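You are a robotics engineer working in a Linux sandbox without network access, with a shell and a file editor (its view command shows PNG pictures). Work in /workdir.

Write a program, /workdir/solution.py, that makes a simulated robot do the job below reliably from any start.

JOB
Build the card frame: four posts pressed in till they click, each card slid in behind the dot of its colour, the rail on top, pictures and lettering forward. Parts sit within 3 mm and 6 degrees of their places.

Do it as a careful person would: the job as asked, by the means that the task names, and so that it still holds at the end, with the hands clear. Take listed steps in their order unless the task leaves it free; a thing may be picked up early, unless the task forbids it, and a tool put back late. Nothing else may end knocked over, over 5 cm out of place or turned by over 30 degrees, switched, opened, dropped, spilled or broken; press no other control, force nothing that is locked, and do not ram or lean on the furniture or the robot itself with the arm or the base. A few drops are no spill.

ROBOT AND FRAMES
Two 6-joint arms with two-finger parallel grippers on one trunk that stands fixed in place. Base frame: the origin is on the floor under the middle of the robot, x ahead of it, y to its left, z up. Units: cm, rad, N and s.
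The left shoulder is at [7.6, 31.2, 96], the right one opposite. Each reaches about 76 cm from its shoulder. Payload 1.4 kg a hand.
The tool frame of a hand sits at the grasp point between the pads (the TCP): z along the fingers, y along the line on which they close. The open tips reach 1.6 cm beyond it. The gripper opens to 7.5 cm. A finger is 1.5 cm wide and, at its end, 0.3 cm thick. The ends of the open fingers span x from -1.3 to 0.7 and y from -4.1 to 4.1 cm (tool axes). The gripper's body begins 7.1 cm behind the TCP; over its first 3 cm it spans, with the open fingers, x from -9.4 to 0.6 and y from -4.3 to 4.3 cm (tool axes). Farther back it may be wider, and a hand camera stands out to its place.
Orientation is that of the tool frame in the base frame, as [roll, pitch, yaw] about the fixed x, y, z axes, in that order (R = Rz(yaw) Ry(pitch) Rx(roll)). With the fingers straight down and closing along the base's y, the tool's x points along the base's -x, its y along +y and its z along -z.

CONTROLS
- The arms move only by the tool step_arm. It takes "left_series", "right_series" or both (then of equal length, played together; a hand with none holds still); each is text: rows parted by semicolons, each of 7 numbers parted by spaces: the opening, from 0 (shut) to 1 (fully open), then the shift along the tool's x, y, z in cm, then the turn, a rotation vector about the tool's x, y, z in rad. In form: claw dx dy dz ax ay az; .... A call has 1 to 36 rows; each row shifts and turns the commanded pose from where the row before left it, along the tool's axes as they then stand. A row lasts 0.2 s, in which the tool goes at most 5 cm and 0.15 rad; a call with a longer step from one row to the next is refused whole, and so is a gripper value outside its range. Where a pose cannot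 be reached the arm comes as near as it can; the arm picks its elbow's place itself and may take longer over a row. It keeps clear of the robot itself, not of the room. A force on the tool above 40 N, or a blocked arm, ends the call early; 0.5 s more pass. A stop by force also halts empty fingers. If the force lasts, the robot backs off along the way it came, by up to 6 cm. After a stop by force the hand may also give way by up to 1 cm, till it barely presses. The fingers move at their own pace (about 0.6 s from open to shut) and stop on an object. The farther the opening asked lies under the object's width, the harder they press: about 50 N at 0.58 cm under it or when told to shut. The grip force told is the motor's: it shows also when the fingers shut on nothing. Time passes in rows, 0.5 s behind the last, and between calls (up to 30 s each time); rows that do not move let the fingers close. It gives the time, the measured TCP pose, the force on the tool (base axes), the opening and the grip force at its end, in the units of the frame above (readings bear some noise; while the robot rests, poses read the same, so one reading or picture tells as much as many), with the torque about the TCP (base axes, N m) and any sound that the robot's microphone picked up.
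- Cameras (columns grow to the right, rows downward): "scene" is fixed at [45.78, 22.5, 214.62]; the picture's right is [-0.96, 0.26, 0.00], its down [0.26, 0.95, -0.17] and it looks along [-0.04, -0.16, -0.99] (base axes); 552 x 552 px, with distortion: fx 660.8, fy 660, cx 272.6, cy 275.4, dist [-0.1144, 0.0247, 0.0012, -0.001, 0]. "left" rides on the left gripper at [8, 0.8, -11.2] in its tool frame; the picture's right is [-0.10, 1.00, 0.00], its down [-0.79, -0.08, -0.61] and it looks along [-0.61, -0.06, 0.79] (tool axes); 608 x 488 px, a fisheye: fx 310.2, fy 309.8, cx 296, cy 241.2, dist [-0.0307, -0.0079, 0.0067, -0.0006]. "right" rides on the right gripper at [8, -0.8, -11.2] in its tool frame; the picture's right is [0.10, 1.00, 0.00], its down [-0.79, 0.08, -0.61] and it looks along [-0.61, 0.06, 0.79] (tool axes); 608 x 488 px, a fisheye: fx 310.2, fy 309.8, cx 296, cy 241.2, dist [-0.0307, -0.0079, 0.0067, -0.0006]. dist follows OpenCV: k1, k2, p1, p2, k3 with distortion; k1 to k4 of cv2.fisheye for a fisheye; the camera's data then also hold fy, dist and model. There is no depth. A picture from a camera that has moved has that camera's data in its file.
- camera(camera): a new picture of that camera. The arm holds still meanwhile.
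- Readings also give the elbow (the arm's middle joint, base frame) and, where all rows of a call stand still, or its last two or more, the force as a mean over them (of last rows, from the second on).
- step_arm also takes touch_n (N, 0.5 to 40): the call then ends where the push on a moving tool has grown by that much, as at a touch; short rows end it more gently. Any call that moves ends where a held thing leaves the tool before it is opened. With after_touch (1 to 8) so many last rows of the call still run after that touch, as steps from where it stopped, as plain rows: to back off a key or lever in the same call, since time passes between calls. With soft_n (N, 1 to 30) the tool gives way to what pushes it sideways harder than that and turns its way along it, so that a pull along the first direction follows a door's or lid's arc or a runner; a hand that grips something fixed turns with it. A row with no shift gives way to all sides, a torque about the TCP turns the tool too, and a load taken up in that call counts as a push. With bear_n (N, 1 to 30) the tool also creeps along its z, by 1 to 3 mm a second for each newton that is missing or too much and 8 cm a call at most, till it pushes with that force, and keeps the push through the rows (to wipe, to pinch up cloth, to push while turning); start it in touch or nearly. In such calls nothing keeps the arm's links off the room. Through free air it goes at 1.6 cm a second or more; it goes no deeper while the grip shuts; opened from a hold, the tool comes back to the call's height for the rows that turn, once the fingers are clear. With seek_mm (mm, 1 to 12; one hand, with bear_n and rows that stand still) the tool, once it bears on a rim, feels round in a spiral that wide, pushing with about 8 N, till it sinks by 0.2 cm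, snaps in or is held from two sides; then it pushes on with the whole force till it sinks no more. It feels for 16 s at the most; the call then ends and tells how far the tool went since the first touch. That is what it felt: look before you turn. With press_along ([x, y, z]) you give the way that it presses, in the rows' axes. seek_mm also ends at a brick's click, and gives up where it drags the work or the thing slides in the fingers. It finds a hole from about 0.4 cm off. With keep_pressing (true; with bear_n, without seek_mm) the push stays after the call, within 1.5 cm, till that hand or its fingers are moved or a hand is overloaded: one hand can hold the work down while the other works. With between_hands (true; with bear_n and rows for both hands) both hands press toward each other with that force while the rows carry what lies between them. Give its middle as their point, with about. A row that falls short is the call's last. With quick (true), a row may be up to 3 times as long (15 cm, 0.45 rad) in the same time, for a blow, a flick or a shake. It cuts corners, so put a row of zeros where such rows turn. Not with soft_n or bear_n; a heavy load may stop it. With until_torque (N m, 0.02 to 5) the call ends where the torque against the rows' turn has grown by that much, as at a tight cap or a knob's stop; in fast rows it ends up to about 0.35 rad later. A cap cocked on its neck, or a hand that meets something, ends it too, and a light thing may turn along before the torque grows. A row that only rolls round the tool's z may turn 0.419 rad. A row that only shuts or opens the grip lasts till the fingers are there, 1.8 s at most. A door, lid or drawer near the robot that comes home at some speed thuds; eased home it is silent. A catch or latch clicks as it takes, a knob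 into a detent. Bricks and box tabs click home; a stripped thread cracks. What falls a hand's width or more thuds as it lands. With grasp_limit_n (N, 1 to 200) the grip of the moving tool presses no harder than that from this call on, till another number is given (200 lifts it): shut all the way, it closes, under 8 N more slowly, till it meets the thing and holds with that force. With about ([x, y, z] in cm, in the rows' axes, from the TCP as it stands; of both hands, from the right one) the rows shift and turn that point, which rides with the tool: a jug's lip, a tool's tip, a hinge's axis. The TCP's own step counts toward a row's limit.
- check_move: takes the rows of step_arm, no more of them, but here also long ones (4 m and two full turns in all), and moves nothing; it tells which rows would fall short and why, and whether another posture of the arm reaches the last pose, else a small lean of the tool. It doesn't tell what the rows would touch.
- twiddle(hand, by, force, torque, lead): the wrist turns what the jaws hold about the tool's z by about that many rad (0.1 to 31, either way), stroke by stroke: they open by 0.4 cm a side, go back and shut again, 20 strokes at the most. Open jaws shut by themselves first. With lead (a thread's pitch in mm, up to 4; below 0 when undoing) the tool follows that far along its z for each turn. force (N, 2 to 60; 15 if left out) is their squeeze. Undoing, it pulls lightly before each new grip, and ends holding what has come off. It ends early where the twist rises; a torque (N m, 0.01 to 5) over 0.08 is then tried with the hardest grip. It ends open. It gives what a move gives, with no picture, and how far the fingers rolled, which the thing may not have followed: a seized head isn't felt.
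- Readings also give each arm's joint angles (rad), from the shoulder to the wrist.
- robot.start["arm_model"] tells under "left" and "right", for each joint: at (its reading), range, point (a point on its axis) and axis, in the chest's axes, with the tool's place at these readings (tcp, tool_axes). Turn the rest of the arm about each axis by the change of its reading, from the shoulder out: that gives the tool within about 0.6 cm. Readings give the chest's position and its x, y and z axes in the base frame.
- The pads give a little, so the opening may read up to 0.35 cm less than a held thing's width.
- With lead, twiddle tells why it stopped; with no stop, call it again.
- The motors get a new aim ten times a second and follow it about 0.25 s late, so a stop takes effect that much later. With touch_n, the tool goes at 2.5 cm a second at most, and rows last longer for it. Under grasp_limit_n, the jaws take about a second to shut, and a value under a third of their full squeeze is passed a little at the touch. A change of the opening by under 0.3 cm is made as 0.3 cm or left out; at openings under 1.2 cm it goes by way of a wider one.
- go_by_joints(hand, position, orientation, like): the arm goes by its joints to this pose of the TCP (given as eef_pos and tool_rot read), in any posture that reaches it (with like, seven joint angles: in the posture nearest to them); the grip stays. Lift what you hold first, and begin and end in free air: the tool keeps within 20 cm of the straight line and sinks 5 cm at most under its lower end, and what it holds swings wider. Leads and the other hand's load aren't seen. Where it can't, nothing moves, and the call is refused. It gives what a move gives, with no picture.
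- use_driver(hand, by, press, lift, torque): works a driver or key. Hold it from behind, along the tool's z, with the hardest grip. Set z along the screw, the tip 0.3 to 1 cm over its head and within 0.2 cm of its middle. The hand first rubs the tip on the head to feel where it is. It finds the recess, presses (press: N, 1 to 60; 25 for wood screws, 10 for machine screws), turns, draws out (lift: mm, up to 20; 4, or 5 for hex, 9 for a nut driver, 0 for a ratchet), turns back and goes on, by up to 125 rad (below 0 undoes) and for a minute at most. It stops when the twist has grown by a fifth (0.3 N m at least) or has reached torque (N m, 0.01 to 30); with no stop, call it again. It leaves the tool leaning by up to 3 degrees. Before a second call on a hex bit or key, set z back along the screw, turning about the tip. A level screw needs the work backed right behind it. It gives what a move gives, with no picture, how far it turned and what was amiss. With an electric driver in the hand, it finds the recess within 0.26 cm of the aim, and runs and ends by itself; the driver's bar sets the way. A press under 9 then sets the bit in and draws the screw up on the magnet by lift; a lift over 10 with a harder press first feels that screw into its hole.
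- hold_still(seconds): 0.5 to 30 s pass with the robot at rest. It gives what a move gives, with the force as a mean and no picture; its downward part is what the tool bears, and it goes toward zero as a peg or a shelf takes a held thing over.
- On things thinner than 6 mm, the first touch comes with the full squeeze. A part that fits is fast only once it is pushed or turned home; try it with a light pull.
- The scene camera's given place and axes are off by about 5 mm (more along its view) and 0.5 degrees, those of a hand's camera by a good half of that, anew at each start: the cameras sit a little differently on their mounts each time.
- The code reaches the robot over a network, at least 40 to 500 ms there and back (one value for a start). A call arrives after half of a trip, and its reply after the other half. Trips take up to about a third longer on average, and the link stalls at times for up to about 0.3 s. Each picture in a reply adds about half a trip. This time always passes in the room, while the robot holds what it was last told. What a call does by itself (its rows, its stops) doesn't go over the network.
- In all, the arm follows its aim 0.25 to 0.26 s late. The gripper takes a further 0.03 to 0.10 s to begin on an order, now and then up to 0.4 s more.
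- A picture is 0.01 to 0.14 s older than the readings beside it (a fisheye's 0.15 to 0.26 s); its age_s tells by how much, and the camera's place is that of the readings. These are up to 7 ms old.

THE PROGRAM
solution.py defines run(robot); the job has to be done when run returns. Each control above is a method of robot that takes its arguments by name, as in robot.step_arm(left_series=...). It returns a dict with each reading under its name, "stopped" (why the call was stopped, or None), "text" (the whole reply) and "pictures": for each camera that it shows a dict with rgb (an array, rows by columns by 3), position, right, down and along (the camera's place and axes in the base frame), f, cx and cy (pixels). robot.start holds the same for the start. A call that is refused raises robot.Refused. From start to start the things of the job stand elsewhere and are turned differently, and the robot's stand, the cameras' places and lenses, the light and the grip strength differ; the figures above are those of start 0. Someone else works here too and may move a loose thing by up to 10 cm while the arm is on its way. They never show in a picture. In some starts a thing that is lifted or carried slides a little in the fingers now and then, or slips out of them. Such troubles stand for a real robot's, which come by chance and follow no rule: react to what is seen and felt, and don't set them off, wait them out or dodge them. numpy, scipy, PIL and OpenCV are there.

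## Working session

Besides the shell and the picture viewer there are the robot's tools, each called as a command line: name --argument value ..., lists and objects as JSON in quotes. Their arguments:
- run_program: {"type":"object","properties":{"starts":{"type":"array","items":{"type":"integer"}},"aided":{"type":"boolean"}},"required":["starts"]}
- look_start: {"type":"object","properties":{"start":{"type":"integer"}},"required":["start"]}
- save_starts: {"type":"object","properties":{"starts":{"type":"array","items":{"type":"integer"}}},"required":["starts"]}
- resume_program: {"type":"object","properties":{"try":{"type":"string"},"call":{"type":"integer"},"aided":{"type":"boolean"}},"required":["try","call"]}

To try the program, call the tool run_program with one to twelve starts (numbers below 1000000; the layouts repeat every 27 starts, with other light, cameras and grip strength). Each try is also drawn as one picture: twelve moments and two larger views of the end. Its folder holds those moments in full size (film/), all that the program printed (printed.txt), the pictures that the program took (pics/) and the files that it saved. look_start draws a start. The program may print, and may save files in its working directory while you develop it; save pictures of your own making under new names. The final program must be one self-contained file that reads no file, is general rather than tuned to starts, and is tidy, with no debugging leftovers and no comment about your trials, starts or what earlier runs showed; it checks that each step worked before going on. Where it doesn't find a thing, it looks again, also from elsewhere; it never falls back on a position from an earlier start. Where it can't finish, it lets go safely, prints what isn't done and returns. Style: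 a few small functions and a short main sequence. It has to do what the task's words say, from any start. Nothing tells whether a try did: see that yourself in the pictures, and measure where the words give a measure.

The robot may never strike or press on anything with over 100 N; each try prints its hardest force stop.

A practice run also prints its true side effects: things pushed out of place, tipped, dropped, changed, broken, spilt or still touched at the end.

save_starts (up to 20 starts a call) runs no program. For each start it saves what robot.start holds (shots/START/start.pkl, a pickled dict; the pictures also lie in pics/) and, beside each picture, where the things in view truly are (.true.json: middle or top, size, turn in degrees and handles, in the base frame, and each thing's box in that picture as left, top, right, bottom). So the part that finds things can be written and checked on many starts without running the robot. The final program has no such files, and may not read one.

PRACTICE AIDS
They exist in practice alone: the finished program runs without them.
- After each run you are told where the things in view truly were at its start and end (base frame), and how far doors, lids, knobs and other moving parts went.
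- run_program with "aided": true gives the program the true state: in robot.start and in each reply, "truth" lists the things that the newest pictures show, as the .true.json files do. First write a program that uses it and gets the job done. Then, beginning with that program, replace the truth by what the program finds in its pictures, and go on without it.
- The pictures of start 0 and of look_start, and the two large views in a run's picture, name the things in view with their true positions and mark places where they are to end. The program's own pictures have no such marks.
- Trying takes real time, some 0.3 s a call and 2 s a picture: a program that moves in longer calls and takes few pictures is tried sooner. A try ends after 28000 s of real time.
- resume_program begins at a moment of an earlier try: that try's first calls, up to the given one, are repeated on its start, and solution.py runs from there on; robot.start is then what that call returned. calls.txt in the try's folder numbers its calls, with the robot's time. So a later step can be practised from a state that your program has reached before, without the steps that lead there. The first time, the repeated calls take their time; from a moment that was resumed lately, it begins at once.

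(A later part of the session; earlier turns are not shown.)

```bash
cd /workdir && ls -la && cat geo.py mod.py fit0.py
```

```text
total 120
drwxr-xr-x  8 agent agent 4096 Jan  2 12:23 .
drwxr-xr-x 22 root  root  4096 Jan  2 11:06 ..
drwxr-xr-x  2 agent agent 4096 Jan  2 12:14 __pycache__
-rw-r--r--  1 agent agent 1815 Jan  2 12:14 dl.py
-rw-r--r--  1 agent agent 4755 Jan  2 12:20 dv.py
-rw-r--r--  1 agent agent 2854 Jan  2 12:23 fit0.py
-rw-r--r--  1 agent agent 7554 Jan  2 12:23 fit5.pkl
-rw-r--r--  1 agent agent 7186 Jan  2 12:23 geo.py
-rw-r--r--  1 agent agent 2182 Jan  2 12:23 mod.py
-rw-r--r--  1 agent agent  808 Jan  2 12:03 mont.py
drwxr-xr-x  2 agent agent 4096 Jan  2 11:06 pics
drwxr-xr-x  6 agent agent 4096 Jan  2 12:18 runs
drwxr-xr-x 29 agent agent 4096 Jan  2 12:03 shots
-rw-r--r--  1 agent agent  721 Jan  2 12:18 solution.py
drwxr-xr-x  3 agent agent 4096 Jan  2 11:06 start0
-rw-r--r--  1 agent agent  818 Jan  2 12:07 t1.py
-rw-r--r--  1 agent agent  609 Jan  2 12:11 t2.py
-rw-r--r--  1 agent agent 1111 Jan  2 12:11 t3.py
-rw-r--r--  1 agent agent  638 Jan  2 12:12 t4.py
-rw-r--r--  1 agent agent 1844 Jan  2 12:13 t5.py
-rw-r--r--  1 agent agent  680 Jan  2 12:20 t6.py
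-rw-r--r--  1 agent agent  725 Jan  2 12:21 t7.py
-rw-r--r--  1 agent agent 1303 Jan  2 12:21 t8.py
-rw-r--r--  1 agent agent  897 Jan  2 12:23 t9.py
-rw-r--r--  1 agent agent  903 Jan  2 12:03 tab.py
-rw-r--r--  1 agent agent  415 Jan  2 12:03 up.py
drwxr-xr-x  2 agent agent 4096 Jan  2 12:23 v
import itertools

import cv2
import numpy as np
from scipy.spatial import ConvexHull
from scipy.spatial.transform import Rotation

# ---------------------------------------------------------------- poses

def pose(at=(0, 0, 0), turn=(0, 0, 0)):
    """A 4x4 pose from a position (cm) and a rotation vector (degrees)."""
    m = np.eye(4)
    m[:3, :3] = Rotation.from_rotvec(np.array(turn, float), degrees=True).as_matrix()
    m[:3, 3] = at
    return m


def vector(m):
    """The inverse of pose(): position and rotation vector in one array."""
    return np.r_[m[:3, 3], Rotation.from_matrix(m[:3, :3]).as_rotvec(degrees=True)]


def inverse(m):
    return np.linalg.inv(m)


def moved(m, points):
    return np.asarray(points, float) @ m[:3, :3].T + m[:3, 3]


def unit(v):
    return v / (np.linalg.norm(v, axis=-1, keepdims=True) + 1e-12)


def dot(a, b):
    return (a * b).sum(-1)


# ---------------------------------------------------------------- shapes

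TABLE = 75.0
DARK, WOOD, RED, GREEN, BLUE, GREY, BRASS, HOLE, UNKNOWN = range(9)


class Solid:
    """A convex piece: its face planes, and points along its edges with the faces that meet there."""

    def __init__(self, corners, stuff, spacing=0.3):
        self.corners, self.stuff = np.array(corners, float), stuff
        hull = ConvexHull(self.corners)
        planes = np.unique(hull.equations.round(5) + 0.0, axis=0)
        self.planes = planes[np.arange(12) % len(planes)]
        on = abs(self.corners @ planes[:, :3].T + planes[:, 3]) < 1e-3
        edges = []
        for i, j in itertools.combinations(range(len(planes)), 2):
            ends = self.corners[on[:, i] & on[:, j]]
            if len(ends) == 2 and spacing:
                length = np.linalg.norm(ends[1] - ends[0])
                for s in np.linspace(0, 1, int(length / spacing) + 2)[1:-1]:
                    edges.append([ends[0] + s * (ends[1] - ends[0]), planes[i, :3], planes[j, :3]])
        self.edges = np.array(edges).reshape(-1, 3, 3)


def box(x, y, z, stuff, spacing=0.3):
    spans = [s if np.ndim(s) else (-s, s) for s in (x, y, z)]
    return Solid(list(itertools.product(*spans)), stuff, spacing)


def disc(at, radius, stuff):
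    """Points round a flat mark that faces up: place, face normal, outward direction; and its stuff."""
    a = np.linspace(0, 2 * np.pi, int(radius * 30), endpoint=False)
    out = np.c_[np.cos(a), np.sin(a), 0 * a]
    return np.stack([at + radius * out, 0 * out + (0, 0, 1), out], 1), stuff


class Thing:
    """A rigid thing in a tree of things. `slack` tells how far its pose may be off (cm, degrees)."""

    def __init__(self, name, parent, local, slack, solids=(), marks=()):
        self.name, self.parent, self.local = name, parent, local
        self.slack, self.solids, self.marks = np.array(slack, float), list(solids), list(marks)

    @property
    def world(self):
        return self.local if self.parent is None else self.parent.world @ self.local

    @world.setter
    def world(self, m):
        self.local = m if self.parent is None else inverse(self.parent.world) @ m

    def line(self):
        return [self] + (self.parent.line() if self.parent else [])

    def attach(self, parent, slack):
        world = self.world
        self.parent, self.slack = parent, np.array(slack, float)
        self.world = world


# ---------------------------------------------------------------- pictures

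class View:
    """A picture together with the thing that stands for its camera."""

    def __init__(self, picture, camera):
        self.data, self.camera = picture, camera
        self.rgb = np.asarray(picture["rgb"])[:, :, :3].astype(np.float32)
        self.f = picture["f"]

    def pixels(self, points):
        x, y, z = np.moveaxis(points, -1, 0)
        k = self.data["dist"]
        if self.data["model"] == "fisheye":
            r = np.hypot(x, y) + 1e-9
            t = np.minimum(np.arctan2(r, z), 1.3)
            s = t * np.polyval([k[3], k[2], k[1], k[0], 1], t * t) / r
            u, v = x * s, y * s
        else:
            x, y = x / z, y / z
            r2 = np.minimum(x * x + y * y, 1)
            s = np.polyval([k[4], k[1], k[0], 1], r2)
            u = x * s + 2 * k[2] * x * y + k[3] * (r2 + 2 * x * x)
            v = y * s + 2 * k[3] * x * y + k[2] * (r2 + 2 * y * y)
        return np.stack([self.f * u + self.data["cx"], self.data["fy"] * v + self.data["cy"]], -1)

    def shows(self, points, margin=6):
        uv = self.pixels(points)
        inside = (uv > margin).all(-1) & (uv < np.array(self.rgb.shape[1::-1]) - margin).all(-1)
        return inside & (unit(points)[..., 2] > 0.53)

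    def read(self, image, points):
        uv = self.pixels(points).astype(np.float32)
        flat = uv.reshape(-1, uv.shape[-2], 2)
        out = cv2.remap(image, flat, None, cv2.INTER_LINEAR, borderMode=cv2.BORDER_REPLICATE)
        return out.reshape(uv.shape[:-1] + image.shape[2:])


def cast(solids, rays):
    """Distance to, and index of, the first of these (solid, pose) that each ray from the origin meets."""
    depth, first = np.full(len(rays), np.inf), np.full(len(rays), -1)
    for i, (solid, m) in enumerate(solids):
        normals = solid.planes[:, :3] @ m[:3, :3].T
        slope = rays @ normals.T + 1e-12
        t = (normals @ m[:3, 3] - solid.planes[:, 3]) / slope
        near = np.where(slope < 0, t, 0).max(1)
        hit = (near < np.where(slope > 0, t, np.inf).min(1)) & (near < depth)
        depth[hit], first[hit] = near[hit], i
    return depth, first


def outline(view, things):
    """The visible outline points of the things, in the camera's frame."""
    eye = inverse(view.camera.world)
    rows, solids = [], []
    for n, thing in enumerate(things):
        m = eye @ thing.world
        solids += [(s, m) for s in thing.solids]
        for k, (edges, stuff) in enumerate([(s.edges, s.stuff) for s in thing.solids] + thing.marks):
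            p, a, b = moved(m, edges[:, 0]), edges[:, 1] @ m[:3, :3].T, edges[:, 2] @ m[:3, :3].T
            ray = unit(p)
            mark = k >= len(thing.solids)
            keep = dot(a, ray) < -0.25 if mark else dot(a, ray) * dot(b, ray) < 0
            along = unit(np.cross(a, b))
            out = unit(np.cross(along, ray))
            out *= np.sign(dot(out, b if mark else a + b))[:, None]
            keep &= view.shows(p) & (abs(dot(along, ray)) < 0.97)
            rows.append(np.c_[p, out, edges[:, 0], np.tile([n, stuff, mark], (len(p), 1))][keep])
    rows = np.vstack(rows)
    p, out, stuff, mark = rows[:, :3], rows[:, 3:6], rows[:, 10].astype(int), rows[:, 11] > 0
    stuffs = np.array([s.stuff for s, _ in solids] + [UNKNOWN])
    far = np.linalg.norm(p, axis=1)
    front, _ = cast(solids, unit(p))
    _, inner = cast(solids, unit(unit(p) - 2.0 / view.f * out))
    beyond, outer = cast(solids, unit(unit(p) + 2.5 / view.f * out))
    keep = (front > far - 0.1) & (mark | (stuffs[inner] == stuff)) & (stuffs[outer] != stuff)
    keep &= (beyond > far - 0.7) | (stuffs[outer] == UNKNOWN)
    return dict(point=p[keep], out=out[keep], local=rows[keep, 6:9], thing=rows[keep, 9].astype(int),
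                stuff=stuff[keep], behind=stuffs[outer][keep])
from geo import *
PITCH=8.4; BASE_TOP=2.2; POST_H=10.4
FLAT=(0.3,0.3,0,0,0,1.0); FIXED=(0,)*6
def base(m):
    return Thing('base',None,m,FLAT,[box(15,3.5,(0,2.2),DARK)],[disc((x,-2.2,2.2),.8,c) for x,c in zip((-8.4,0,8.4),(GREEN,RED,BLUE))])
def rail(m):
    return Thing('rail',None,m,FLAT,[box(15,1.2,(0,1.7),DARK)],[disc((x,0,1.7),.33,HOLE) for x in (-12.6,-4.2,4.2,12.6)])
def pin():
    a=np.arange(6)*np.pi/3
    return Solid([(.3*np.cos(t),.3*np.sin(t),z) for t in a for z in (POST_H,POST_H+1)],BRASS,0)
def post(parent,m):
    return Thing('post',parent,m,(0.03,0.03,0.03,.3,.3,1),[box(.85,(.45,1),(0,POST_H),WOOD),box(.85,(-1,-.45),(0,POST_H),WOOD),box(.4,.45,(0,POST_H),WOOD),box(.4,.6,(-1.1,0),WOOD,0),pin()])
def pholder(m):
    return Thing('pholder',None,m,FLAT,[box(5,7.5,(0,.8),WOOD)]+[box((x-1.35,x+1.35),(y-1.55,y+1.55),(.8,2.2),WOOD) for x in (-2.8,2.8) for y in (-5,5)])
SLOTS=[(1.2,6),(-1.2,0),(1.2,-6)]
def cholder(m):
    return Thing('cholder',None,m,FLAT,[box(5.8,7.8,(0,1),WOOD)]+[box((x-4.3,x+4.3),(y-1,y+1),(1,2.6),WOOD) for x,y in SLOTS])
def card(parent,m,c):
    return Thing('card',parent,m,(0.03,0.03,0.01,.5,.1,.3),[box(3.7,.35,(0,10.2),c)])
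def finger(side):
    P=[(.65,0,1.6),(-.35,0,1.6),(.65,.3,1.6),(-.35,.3,1.6),(.65,0,-1.1),(-2.8,0,-1.1),(.65,.75,-1.1),(-2.8,.75,-1.1)]
    Q=[(.65,0,-1.1),(-2.8,0,-1.1),(.65,.75,-1.1),(-2.8,.75,-1.1),(.65,.45,-6.2),(-8,.45,-6.2),(.65,3,-6.2),(-8,3,-6.2)]
    return [Solid(np.array(P)*(1,side,1),GREY,.2),Solid(np.array(Q)*(1,side,1),GREY,0)]
def scene(t):
    b=t['frame base'][0];r=t['frame rail'][0];c=t['card holder'][0]
    P=lambda c,y:pose((c[0],c[1],75),(0,0,y))
    B=base(P(b['centre'],b['yaw']));R=rail(P(r['centre'],r['yaw']));C=cholder(P(c['centre'],c['yaw']))
    H=pholder(P(np.mean([p['centre'] for p in t['grooved post']],0),t['grooved post'][0]['yaw']))
    return [B,R,H,C]+[post(H,pose((x,y,2.2))) for x in (-2.8,2.8) for y in (-5,5)]+[card(C,pose((x,y,1)),k) for (x,y),k in zip(SLOTS,(GREEN,RED,BLUE))]
def hand(M,w):
    H=Thing('hand',None,M,(1,1,1,4,4,4),[box((-9.4,.7),4.3,(-10,-6.2),GREY,0)])
    return [H]+[Thing('finger',H,pose((0,s*w/2,0)),FIXED,finger(s)) for s in (-1,1)]
from mod import *
import dv, pickle
def measure(view,o,reach):
    s=np.arange(-reach-3,reach+3.01,.5)
    ray=unit(o['point']);side=np.cross(ray,o['out'])
    prof=sum(view.read(view.rgb,ray[:,None]+(s[None,:,None]*o['out'][:,None]+k*side[:,None])/view.f) for k in (-1.5,0,1.5))/3
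    g=np.zeros(prof.shape[:2]);L=np.sqrt(prof)*16
    g[:,2:-2]=np.linalg.norm(L[:,4:]-L[:,:-4],axis=2)
    w=g*np.exp(-.5*(s/reach)**2);w[:,:6]=0;w[:,-6:]=0
    i=w.argmax(1);n=np.arange(len(i))
    gg=np.stack([g[n,i+k] for k in range(-3,4)],1);gg=np.maximum(gg-.5*gg.max(1,keepdims=True),0)
    off=s[i]+.5*(gg*np.arange(-3,4)).sum(1)/(gg.sum(1)+1e-9)
    o['off']=off;o['g']=g[n,i];o['cin']=prof[n,i-6];o['cout']=prof[n,i+6]
    o['w']=np.clip((g[n,i]-8)/20,0,1)
def fit(views,things,reaches=(20,12,8,5,3,3),free=None):
    nodes=[t for t in dict.fromkeys(sum([t.line() for t in things+[v.camera for v in views]],[])) if t.slack.any() and (free is None or t in free)]
    prior=[t.local.copy() for t in nodes]
    for reach in reaches:
        Js=[];rs=[];ws=[];O=[]
        for v in views:
            o=outline(v,things);measure(v,o,reach);O.append(o)
            C=v.camera.world;X=moved(C,o['point']);n=o['out']@C[:3,:3].T*(v.f/np.linalg.norm(o['point'],axis=1))[:,None]
            J=np.zeros((len(X),len(nodes),6))
            for k,t in enumerate(nodes):
                sg=np.array([t in u.line() for u in things],float)[o['thing']]-(t in v.camera.line())
                W=t.world
                J[:,k]=sg[:,None]*np.c_[n@W[:3,:3],np.radians(np.cross(X-W[:3,3],n)@W[:3,:3])]
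            Js.append(J.reshape(len(X),-1));rs.append(o['off']);ws.append(o['w'])
        J,r,w=np.vstack(Js),np.concatenate(rs),np.concatenate(ws)
        sl=np.concatenate([t.slack for t in nodes]);e=np.concatenate([vector(inverse(p)@t.local) for p,t in zip(prior,nodes)])
        J=J*sl;e=e/np.maximum(sl,1e-9)*(sl>0);x=np.zeros(len(sl))
        for c in np.geomspace(reach,max(reach/5,.5),8):
            u=w/(1+((r-J@x)/c)**2)**2/max(c,.5)**2/10
            x=np.linalg.solve(J.T@(J*u[:,None])+np.eye(len(x)),J.T@(u*r)-e)
        for t,d in zip(nodes,(x*sl).reshape(-1,6)): t.local=t.local@pose(d[:3],d[3:])
    O=[outline(v,things) for v in views]
    for v,o in zip(views,O): measure(v,o,3)
    return O
def draw(view,o,k=2):
    im=cv2.resize(view.rgb.astype(np.uint8),None,fx=k,fy=k,interpolation=cv2.INTER_CUBIC)
    uv=(view.pixels(o['point'])+.5)*k-.5
    for p,d,w in zip(uv,o['off'],o['w']):
        cv2.circle(im,(int(p[0]*16),int(p[1]*16)),16,(0,0,255) if w<.3 else (0,255,0) if abs(d)<1 else (255,0,0),-1,shift=4)
    return im
def setup(p,things):
    h=p['cam'];r=p['r'];M=dv.T(r[h+'_eef_pos'],Rotation.from_euler('xyz',r[h+'_tool_rot']).as_matrix())
    H=hand(M,r[h+'_grip_width']);cam=Thing('cam',H[0],inverse(M)@dv.campose(p),FIXED)
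    return View(p,cam),H,M
```

```bash
cd /workdir && cat dv.py dl.py t9.py solution.py
```

```text
"""development helpers"""
import numpy as np, cv2, json, pickle
from scipy.spatial.transform import Rotation as Rot
np.set_printoptions(precision=3,suppress=True,linewidth=200)
def load(path):
    d=json.load(open(path.replace('.png','.json')))
    d['rgb']=cv2.imread(path)[:,:,::-1].copy()
    return d
def T(p=(0,0,0),R=None,yaw=None):
    M=np.eye(4);M[:3,3]=p
    if R is not None: M[:3,:3]=R
    if yaw is not None: M[:3,:3]=Rot.from_euler('z',yaw,degrees=True).as_matrix()
    return M
def campose(pic):
    R=np.array([pic['right'],pic['down'],pic['along']],float).T
    U,_,V=np.linalg.svd(R)
    return T(pic['position'],U@V)
def ap(M,X): return np.asarray(X,float)@M[:3,:3].T+M[:3,3]
def proj(pic,X):
    x,y,z=X[...,0],X[...,1],X[...,2];k=pic['dist']
    if pic['model']=='fisheye':
        r=np.hypot(x,y)+1e-12;t=np.arctan2(r,z);t2=t*t
        s=t*(1+t2*(k[0]+t2*(k[1]+t2*(k[2]+t2*k[3]))))/r
        a,b=x*s,y*s
    else:
        x,y=x/z,y/z;r2=x*x+y*y;s=1+r2*(k[0]+r2*(k[1]+r2*k[4]))
        a=x*s+2*k[2]*x*y+k[3]*(r2+2*x*x);b=y*s+k[2]*(r2+2*y*y)+2*k[3]*x*y
    return np.stack([pic['f']*a+pic['cx'],pic['fy']*b+pic['cy']],-1)
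def rays(pic,uv):
    uv=np.asarray(uv,float);k=pic['dist']
    a=(uv[...,0]-pic['cx'])/pic['f'];b=(uv[...,1]-pic['cy'])/pic['fy'];d=np.hypot(a,b)+1e-12;t=d.copy()
    for i in range(10):
        t2=t*t;t=d/(1+t2*(k[0]+t2*(k[1]+t2*(k[2]+t2*k[3]))))
    return np.stack([a/d*np.sin(t),b/d*np.sin(t),np.cos(t)],-1)
def rectify(pic,M,x0,x1,y0,y1,res,axes=(0,1),level=0):
    """M: object->camera; view of the plane"""
    xs=np.arange(x0,x1,res);ys=np.arange(y1,y0,-res)
    X=np.full((len(ys),len(xs),3),float(level));X[...,axes[0]]=xs[None];X[...,axes[1]]=ys[:,None]
    uv=proj(pic,ap(M,X)).astype(np.float32)
    return cv2.remap(pic['rgb'],uv[...,0],uv[...,1],cv2.INTER_CUBIC)
def save(n,im): cv2.imwrite(n,np.ascontiguousarray(im[:,:,::-1]))
def dT(v): return T(v[:3],Rot.from_rotvec(v[3:]).as_matrix())
def show(M): return '%s %s'%(M[:3,3],np.degrees(Rot.from_matrix(M[:3,:3]).as_rotvec()))

DOWN=np.diag([-1.,1,-1])
def Rz(a): return Rot.from_euler('z',a,degrees=True).as_matrix()
def Ry(a): return Rot.from_euler('y',a,degrees=True).as_matrix()
def Rx(a): return Rot.from_euler('x',a,degrees=True).as_matrix()
def ik(h,M):
    """returns az, shoulder, elbow, pitch, roll, spin (deg), dist"""
    R=M[:3,:3];V=M[:3,3]-4.4*R[:,0]-16.63*R[:,2]-[6,30 if h=='left' else -30,96]
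    az=np.degrees(np.arctan2(V[1],V[0]))
    th,ph,ps=Rot.from_matrix(Rz(-az)@R@DOWN).as_euler('YXZ',degrees=True)
    r=np.hypot(V[0],V[1])-2+7.4*np.sin(np.radians(th));z=V[2]+7.4*np.cos(np.radians(th))
    d=np.hypot(r,z);a,b=26.4,np.hypot(24.5,6)
    c=np.clip((a*a+d*d-b*b)/(2*a*d),-1,1);q2=np.degrees(np.arctan2(r,z)-np.arccos(c))
    c=np.clip((d*d-a*a-b*b)/(2*a*b),-1,1);q3=np.degrees(np.arccos(c)+np.arctan2(6,24.5))-90
    return np.array([az,q2,q3,th-q2-q3,ph,ps,d])
def margin(h,M):
    az,q2,q3,q4,q5,q6,d=ik(h,M)
    return min(118-abs(q6),88-abs(q5),q4+178,-2-q4,85-q3,(51.6-d)*3,q2+88,118-q2)
def truth(s):
    Tt={};seen=set()
    for c in ['scene','left','right']:
        d=json.load(open(f'shots/{s}/pics/000_{c}.true.json'))
        for t in d['things']:
            k=(t['name'],tuple(t['centre']))
            if k in seen: continue
            seen.add(k);Tt.setdefault(t['name'],[]).append(t)
    return Tt
def vmargin(h,M):
    R=M[...,:3,:3];V=M[...,:3,3]-4.4*R[...,0]-16.63*R[...,2]-[6,30 if h=='left' else -30,96]
    az=np.arctan2(V[...,1],V[...,0]);c,s=np.cos(az),np.sin(az)
    u=-R[...,2];x=-R[...,0];y=R[...,1]
    ur,ul=c*u[...,0]+s*u[...,1],-s*u[...,0]+c*u[...,1]
    th=np.arctan2(ur,u[...,2]);ph=np.arcsin(np.clip(-ul,-1,1))
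    ps=np.arctan2(-s*x[...,0]+c*x[...,1],-s*y[...,0]+c*y[...,1])
    r=np.hypot(V[...,0],V[...,1])-2+7.4*np.sin(th);z=V[...,2]+7.4*np.cos(th)
    d=np.hypot(r,z);a,b=26.4,np.hypot(24.5,6)
    q2=np.arctan2(r,z)-np.arccos(np.clip((a*a+d*d-b*b)/(2*a*d),-1,1))
    q3=np.arccos(np.clip((d*d-a*a-b*b)/(2*a*b),-1,1))+np.arctan2(6,24.5)-np.pi/2
    D=np.degrees;q4=D(th-q2-q3)
    return np.min([118-abs(D(ps)),88-abs(D(ph)),q4+178,-2-q4,85-D(q3),(51.6-d)*3,D(q2)+88,118-D(q2)],0)
EDGE=[34.5,28.5,28,32,28.5,32.5,33.5,22.5,29,38.7,29,29,33.5,29.5,32.5,33,34,28,28,33.7,27.5,23,28,38.7,24,32,33.5]
def fk(h,q,jac=False):
    """q in deg: az, shoulder, elbow, pitch, roll, spin"""
    M=T((6,30 if h=='left' else -30,96));P=[];A=[]
    for off,ax,a in zip([(0,0,0),(2,0,0),(0,0,26.4),(24.5,0,6),(0,0,-7.4),(0,0,0)],[2,1,1,1,0,2],q):
        e=np.eye(3)[ax];M=M@T(off,Rot.from_rotvec(e*np.radians(a)).as_matrix());P.append(M[:3,3]);A.append(M[:3,:3]@e)
    M=M@T((-4.4,0,-16.63),DOWN)
    if jac: return M,np.array([[*np.cross(a,M[:3,3]-p),*a] for p,a in zip(P,A)]).T
    return M
"""development harness"""
from dv import *
import time
class Rob:
    def __init__(s,robot):
        s.robot=robot;s.r=robot.start;s.log=[]
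        s.cmd={h:s.read(h) for h in('left','right')};s.g={h:min(1,s.r[h+'_grip_width']/7.5) for h in s.cmd}
    def read(s,h): return T(s.r[h+'_eef_pos'],Rot.from_euler('xyz',s.r[h+'_tool_rot']).as_matrix())
    def rows(s,A,B,g,step,n=None):
        rv=Rot.from_matrix(A[:3,:3].T@B[:3,:3]).as_rotvec();d=B[:3,3]-A[:3,3]
        n=n or max(1,int(np.ceil(max(np.linalg.norm(d)/step,np.linalg.norm(rv)/0.12))))
        out=[];R=A[:3,:3]
        for i in range(n):
            out.append(' '.join('%.5f'%v for v in [g,*(R.T@d/n),*(rv/n)]));R=R@Rot.from_rotvec(rv/n).as_matrix()
        return out
    def path(s,h,Ms,g=None,step=3.,quiet=False,**kw):
        if g is not None: s.g[h]=g
        rows=[];A=s.cmd[h]
        for M in Ms: rows+=s.rows(A,M,s.g[h],step);A=M
        for i in range(0,len(rows),36):
            s.r=s.robot.step_arm(**{h+'_series':';'.join(rows[i:i+36])},**kw)
        s.cmd[h]=M;Q=s.read(h)
        s.log.append(dict(h=h,cmd=M,read=Q,r={k:v for k,v in s.r.items() if k!='pictures'}))
        if not quiet: print(h,'t',s.r['time_s'],'cmd',M[:3,3],'err',Q[:3,3]-M[:3,3],np.degrees(Rot.from_matrix(Q[:3,:3]@M[:3,:3].T).as_rotvec()),'dq',(ik(h,Q)-ik(h,M))[:6],s.r[h+'_ft_force'],s.r[h+'_grip_width'],s.r['stopped'] or '')
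        return s.r
    def go(s,h,M,g=None,**kw): return s.path(h,[M],g,**kw)
    def pic(s,c):
        r=s.robot.camera(camera=c);p=dict(r['pictures'][c])
        p.update(cam=c,truth=r.get('truth'),r={k:v for k,v in s.r.items() if k!='pictures'},cmd=dict(s.cmd))
        s.log.append(dict(pic=p));s.dump();return p
    def dump(s): pickle.dump(s.log,open('log.pkl','wb'))
def tool(p,yaw=0,tilt=0): return T(p,Rz(yaw)@DOWN@Ry(tilt))
from fit0 import *
L=[e['pic'] for run in ('005','006') for e in pickle.load(open(f'runs/{run}_start1/log.pkl','rb')) if 'pic' in e and e['pic']['cam']!='scene']
things=scene(dv.truth(1));ims=[];dq={'left':np.zeros(6),'right':np.zeros(6)}
out=[]
for i,p in enumerate(L):
    v,H,M=setup(p,things);h=p['cam']
    q=dv.ik(h,M)[:6];H[0].local=dv.fk(h,q+dq[h])
    for t in H[1:]: t.solids=[Solid(s.corners,GREY,0) for s in t.solids]
    o=fit([v],things+H,(30,20,12,8,5,3,3),free=[H[0]])[0]
    good=((abs(o['off'])<1)&(o['w']>.3)).mean()
    d=dv.ik(h,H[0].world)[:6]-q
    if good>.5: dq[h]=d
    print(i,h,'%.2f'%good,len(o['w']),q.round(0),'dq',d.round(2),vector(inverse(M)@H[0].world).round(2))
    ims.append(draw(v,o,1));out.append((H[0].world,good))
pickle.dump(out,open('fit5.pkl','wb'))
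for j in (0,12,24): dv.save(f'v/f{j}.png',np.vstack([np.hstack(ims[i:i+3]) for i in range(j,j+12,3)]))
import sys; sys.path.insert(0,'/workdir')
from dl import *
def run(robot):
    R=Rob(robot)
    def shot(h,*a,**k):
        M=tool(*a)
        if margin(h,M)<2: print('skip',a,ik(h,M));return
        R.go(h,M,**k);R.go(h,M,quiet=True);R.pic(h)
    shot('left',(36,33,97),-25,0)
    shot('left',(42,31,92),-25,0)
    shot('left',(41.5,31.2,87),-25,0,g=.35)
    shot('left',(41.5,31.2,84),-25,0)
    R.go('left',tool((41.5,31.2,97),-25,0))
    R.go('left',tool((37,8,95),0,-15),g=0)
    R.go('left',tool((38,7,77.6),0,-15),step=1.5)
    R.pic('left')
    R.go('left',tool((47,6,77.6),0,-25),step=.7)
    R.pic('left')
    R.go('left',tool((42,6,78),0,-25),step=.7)
    R.go('left',tool((38,10,97),0,-15))
    R.pic('left')
```

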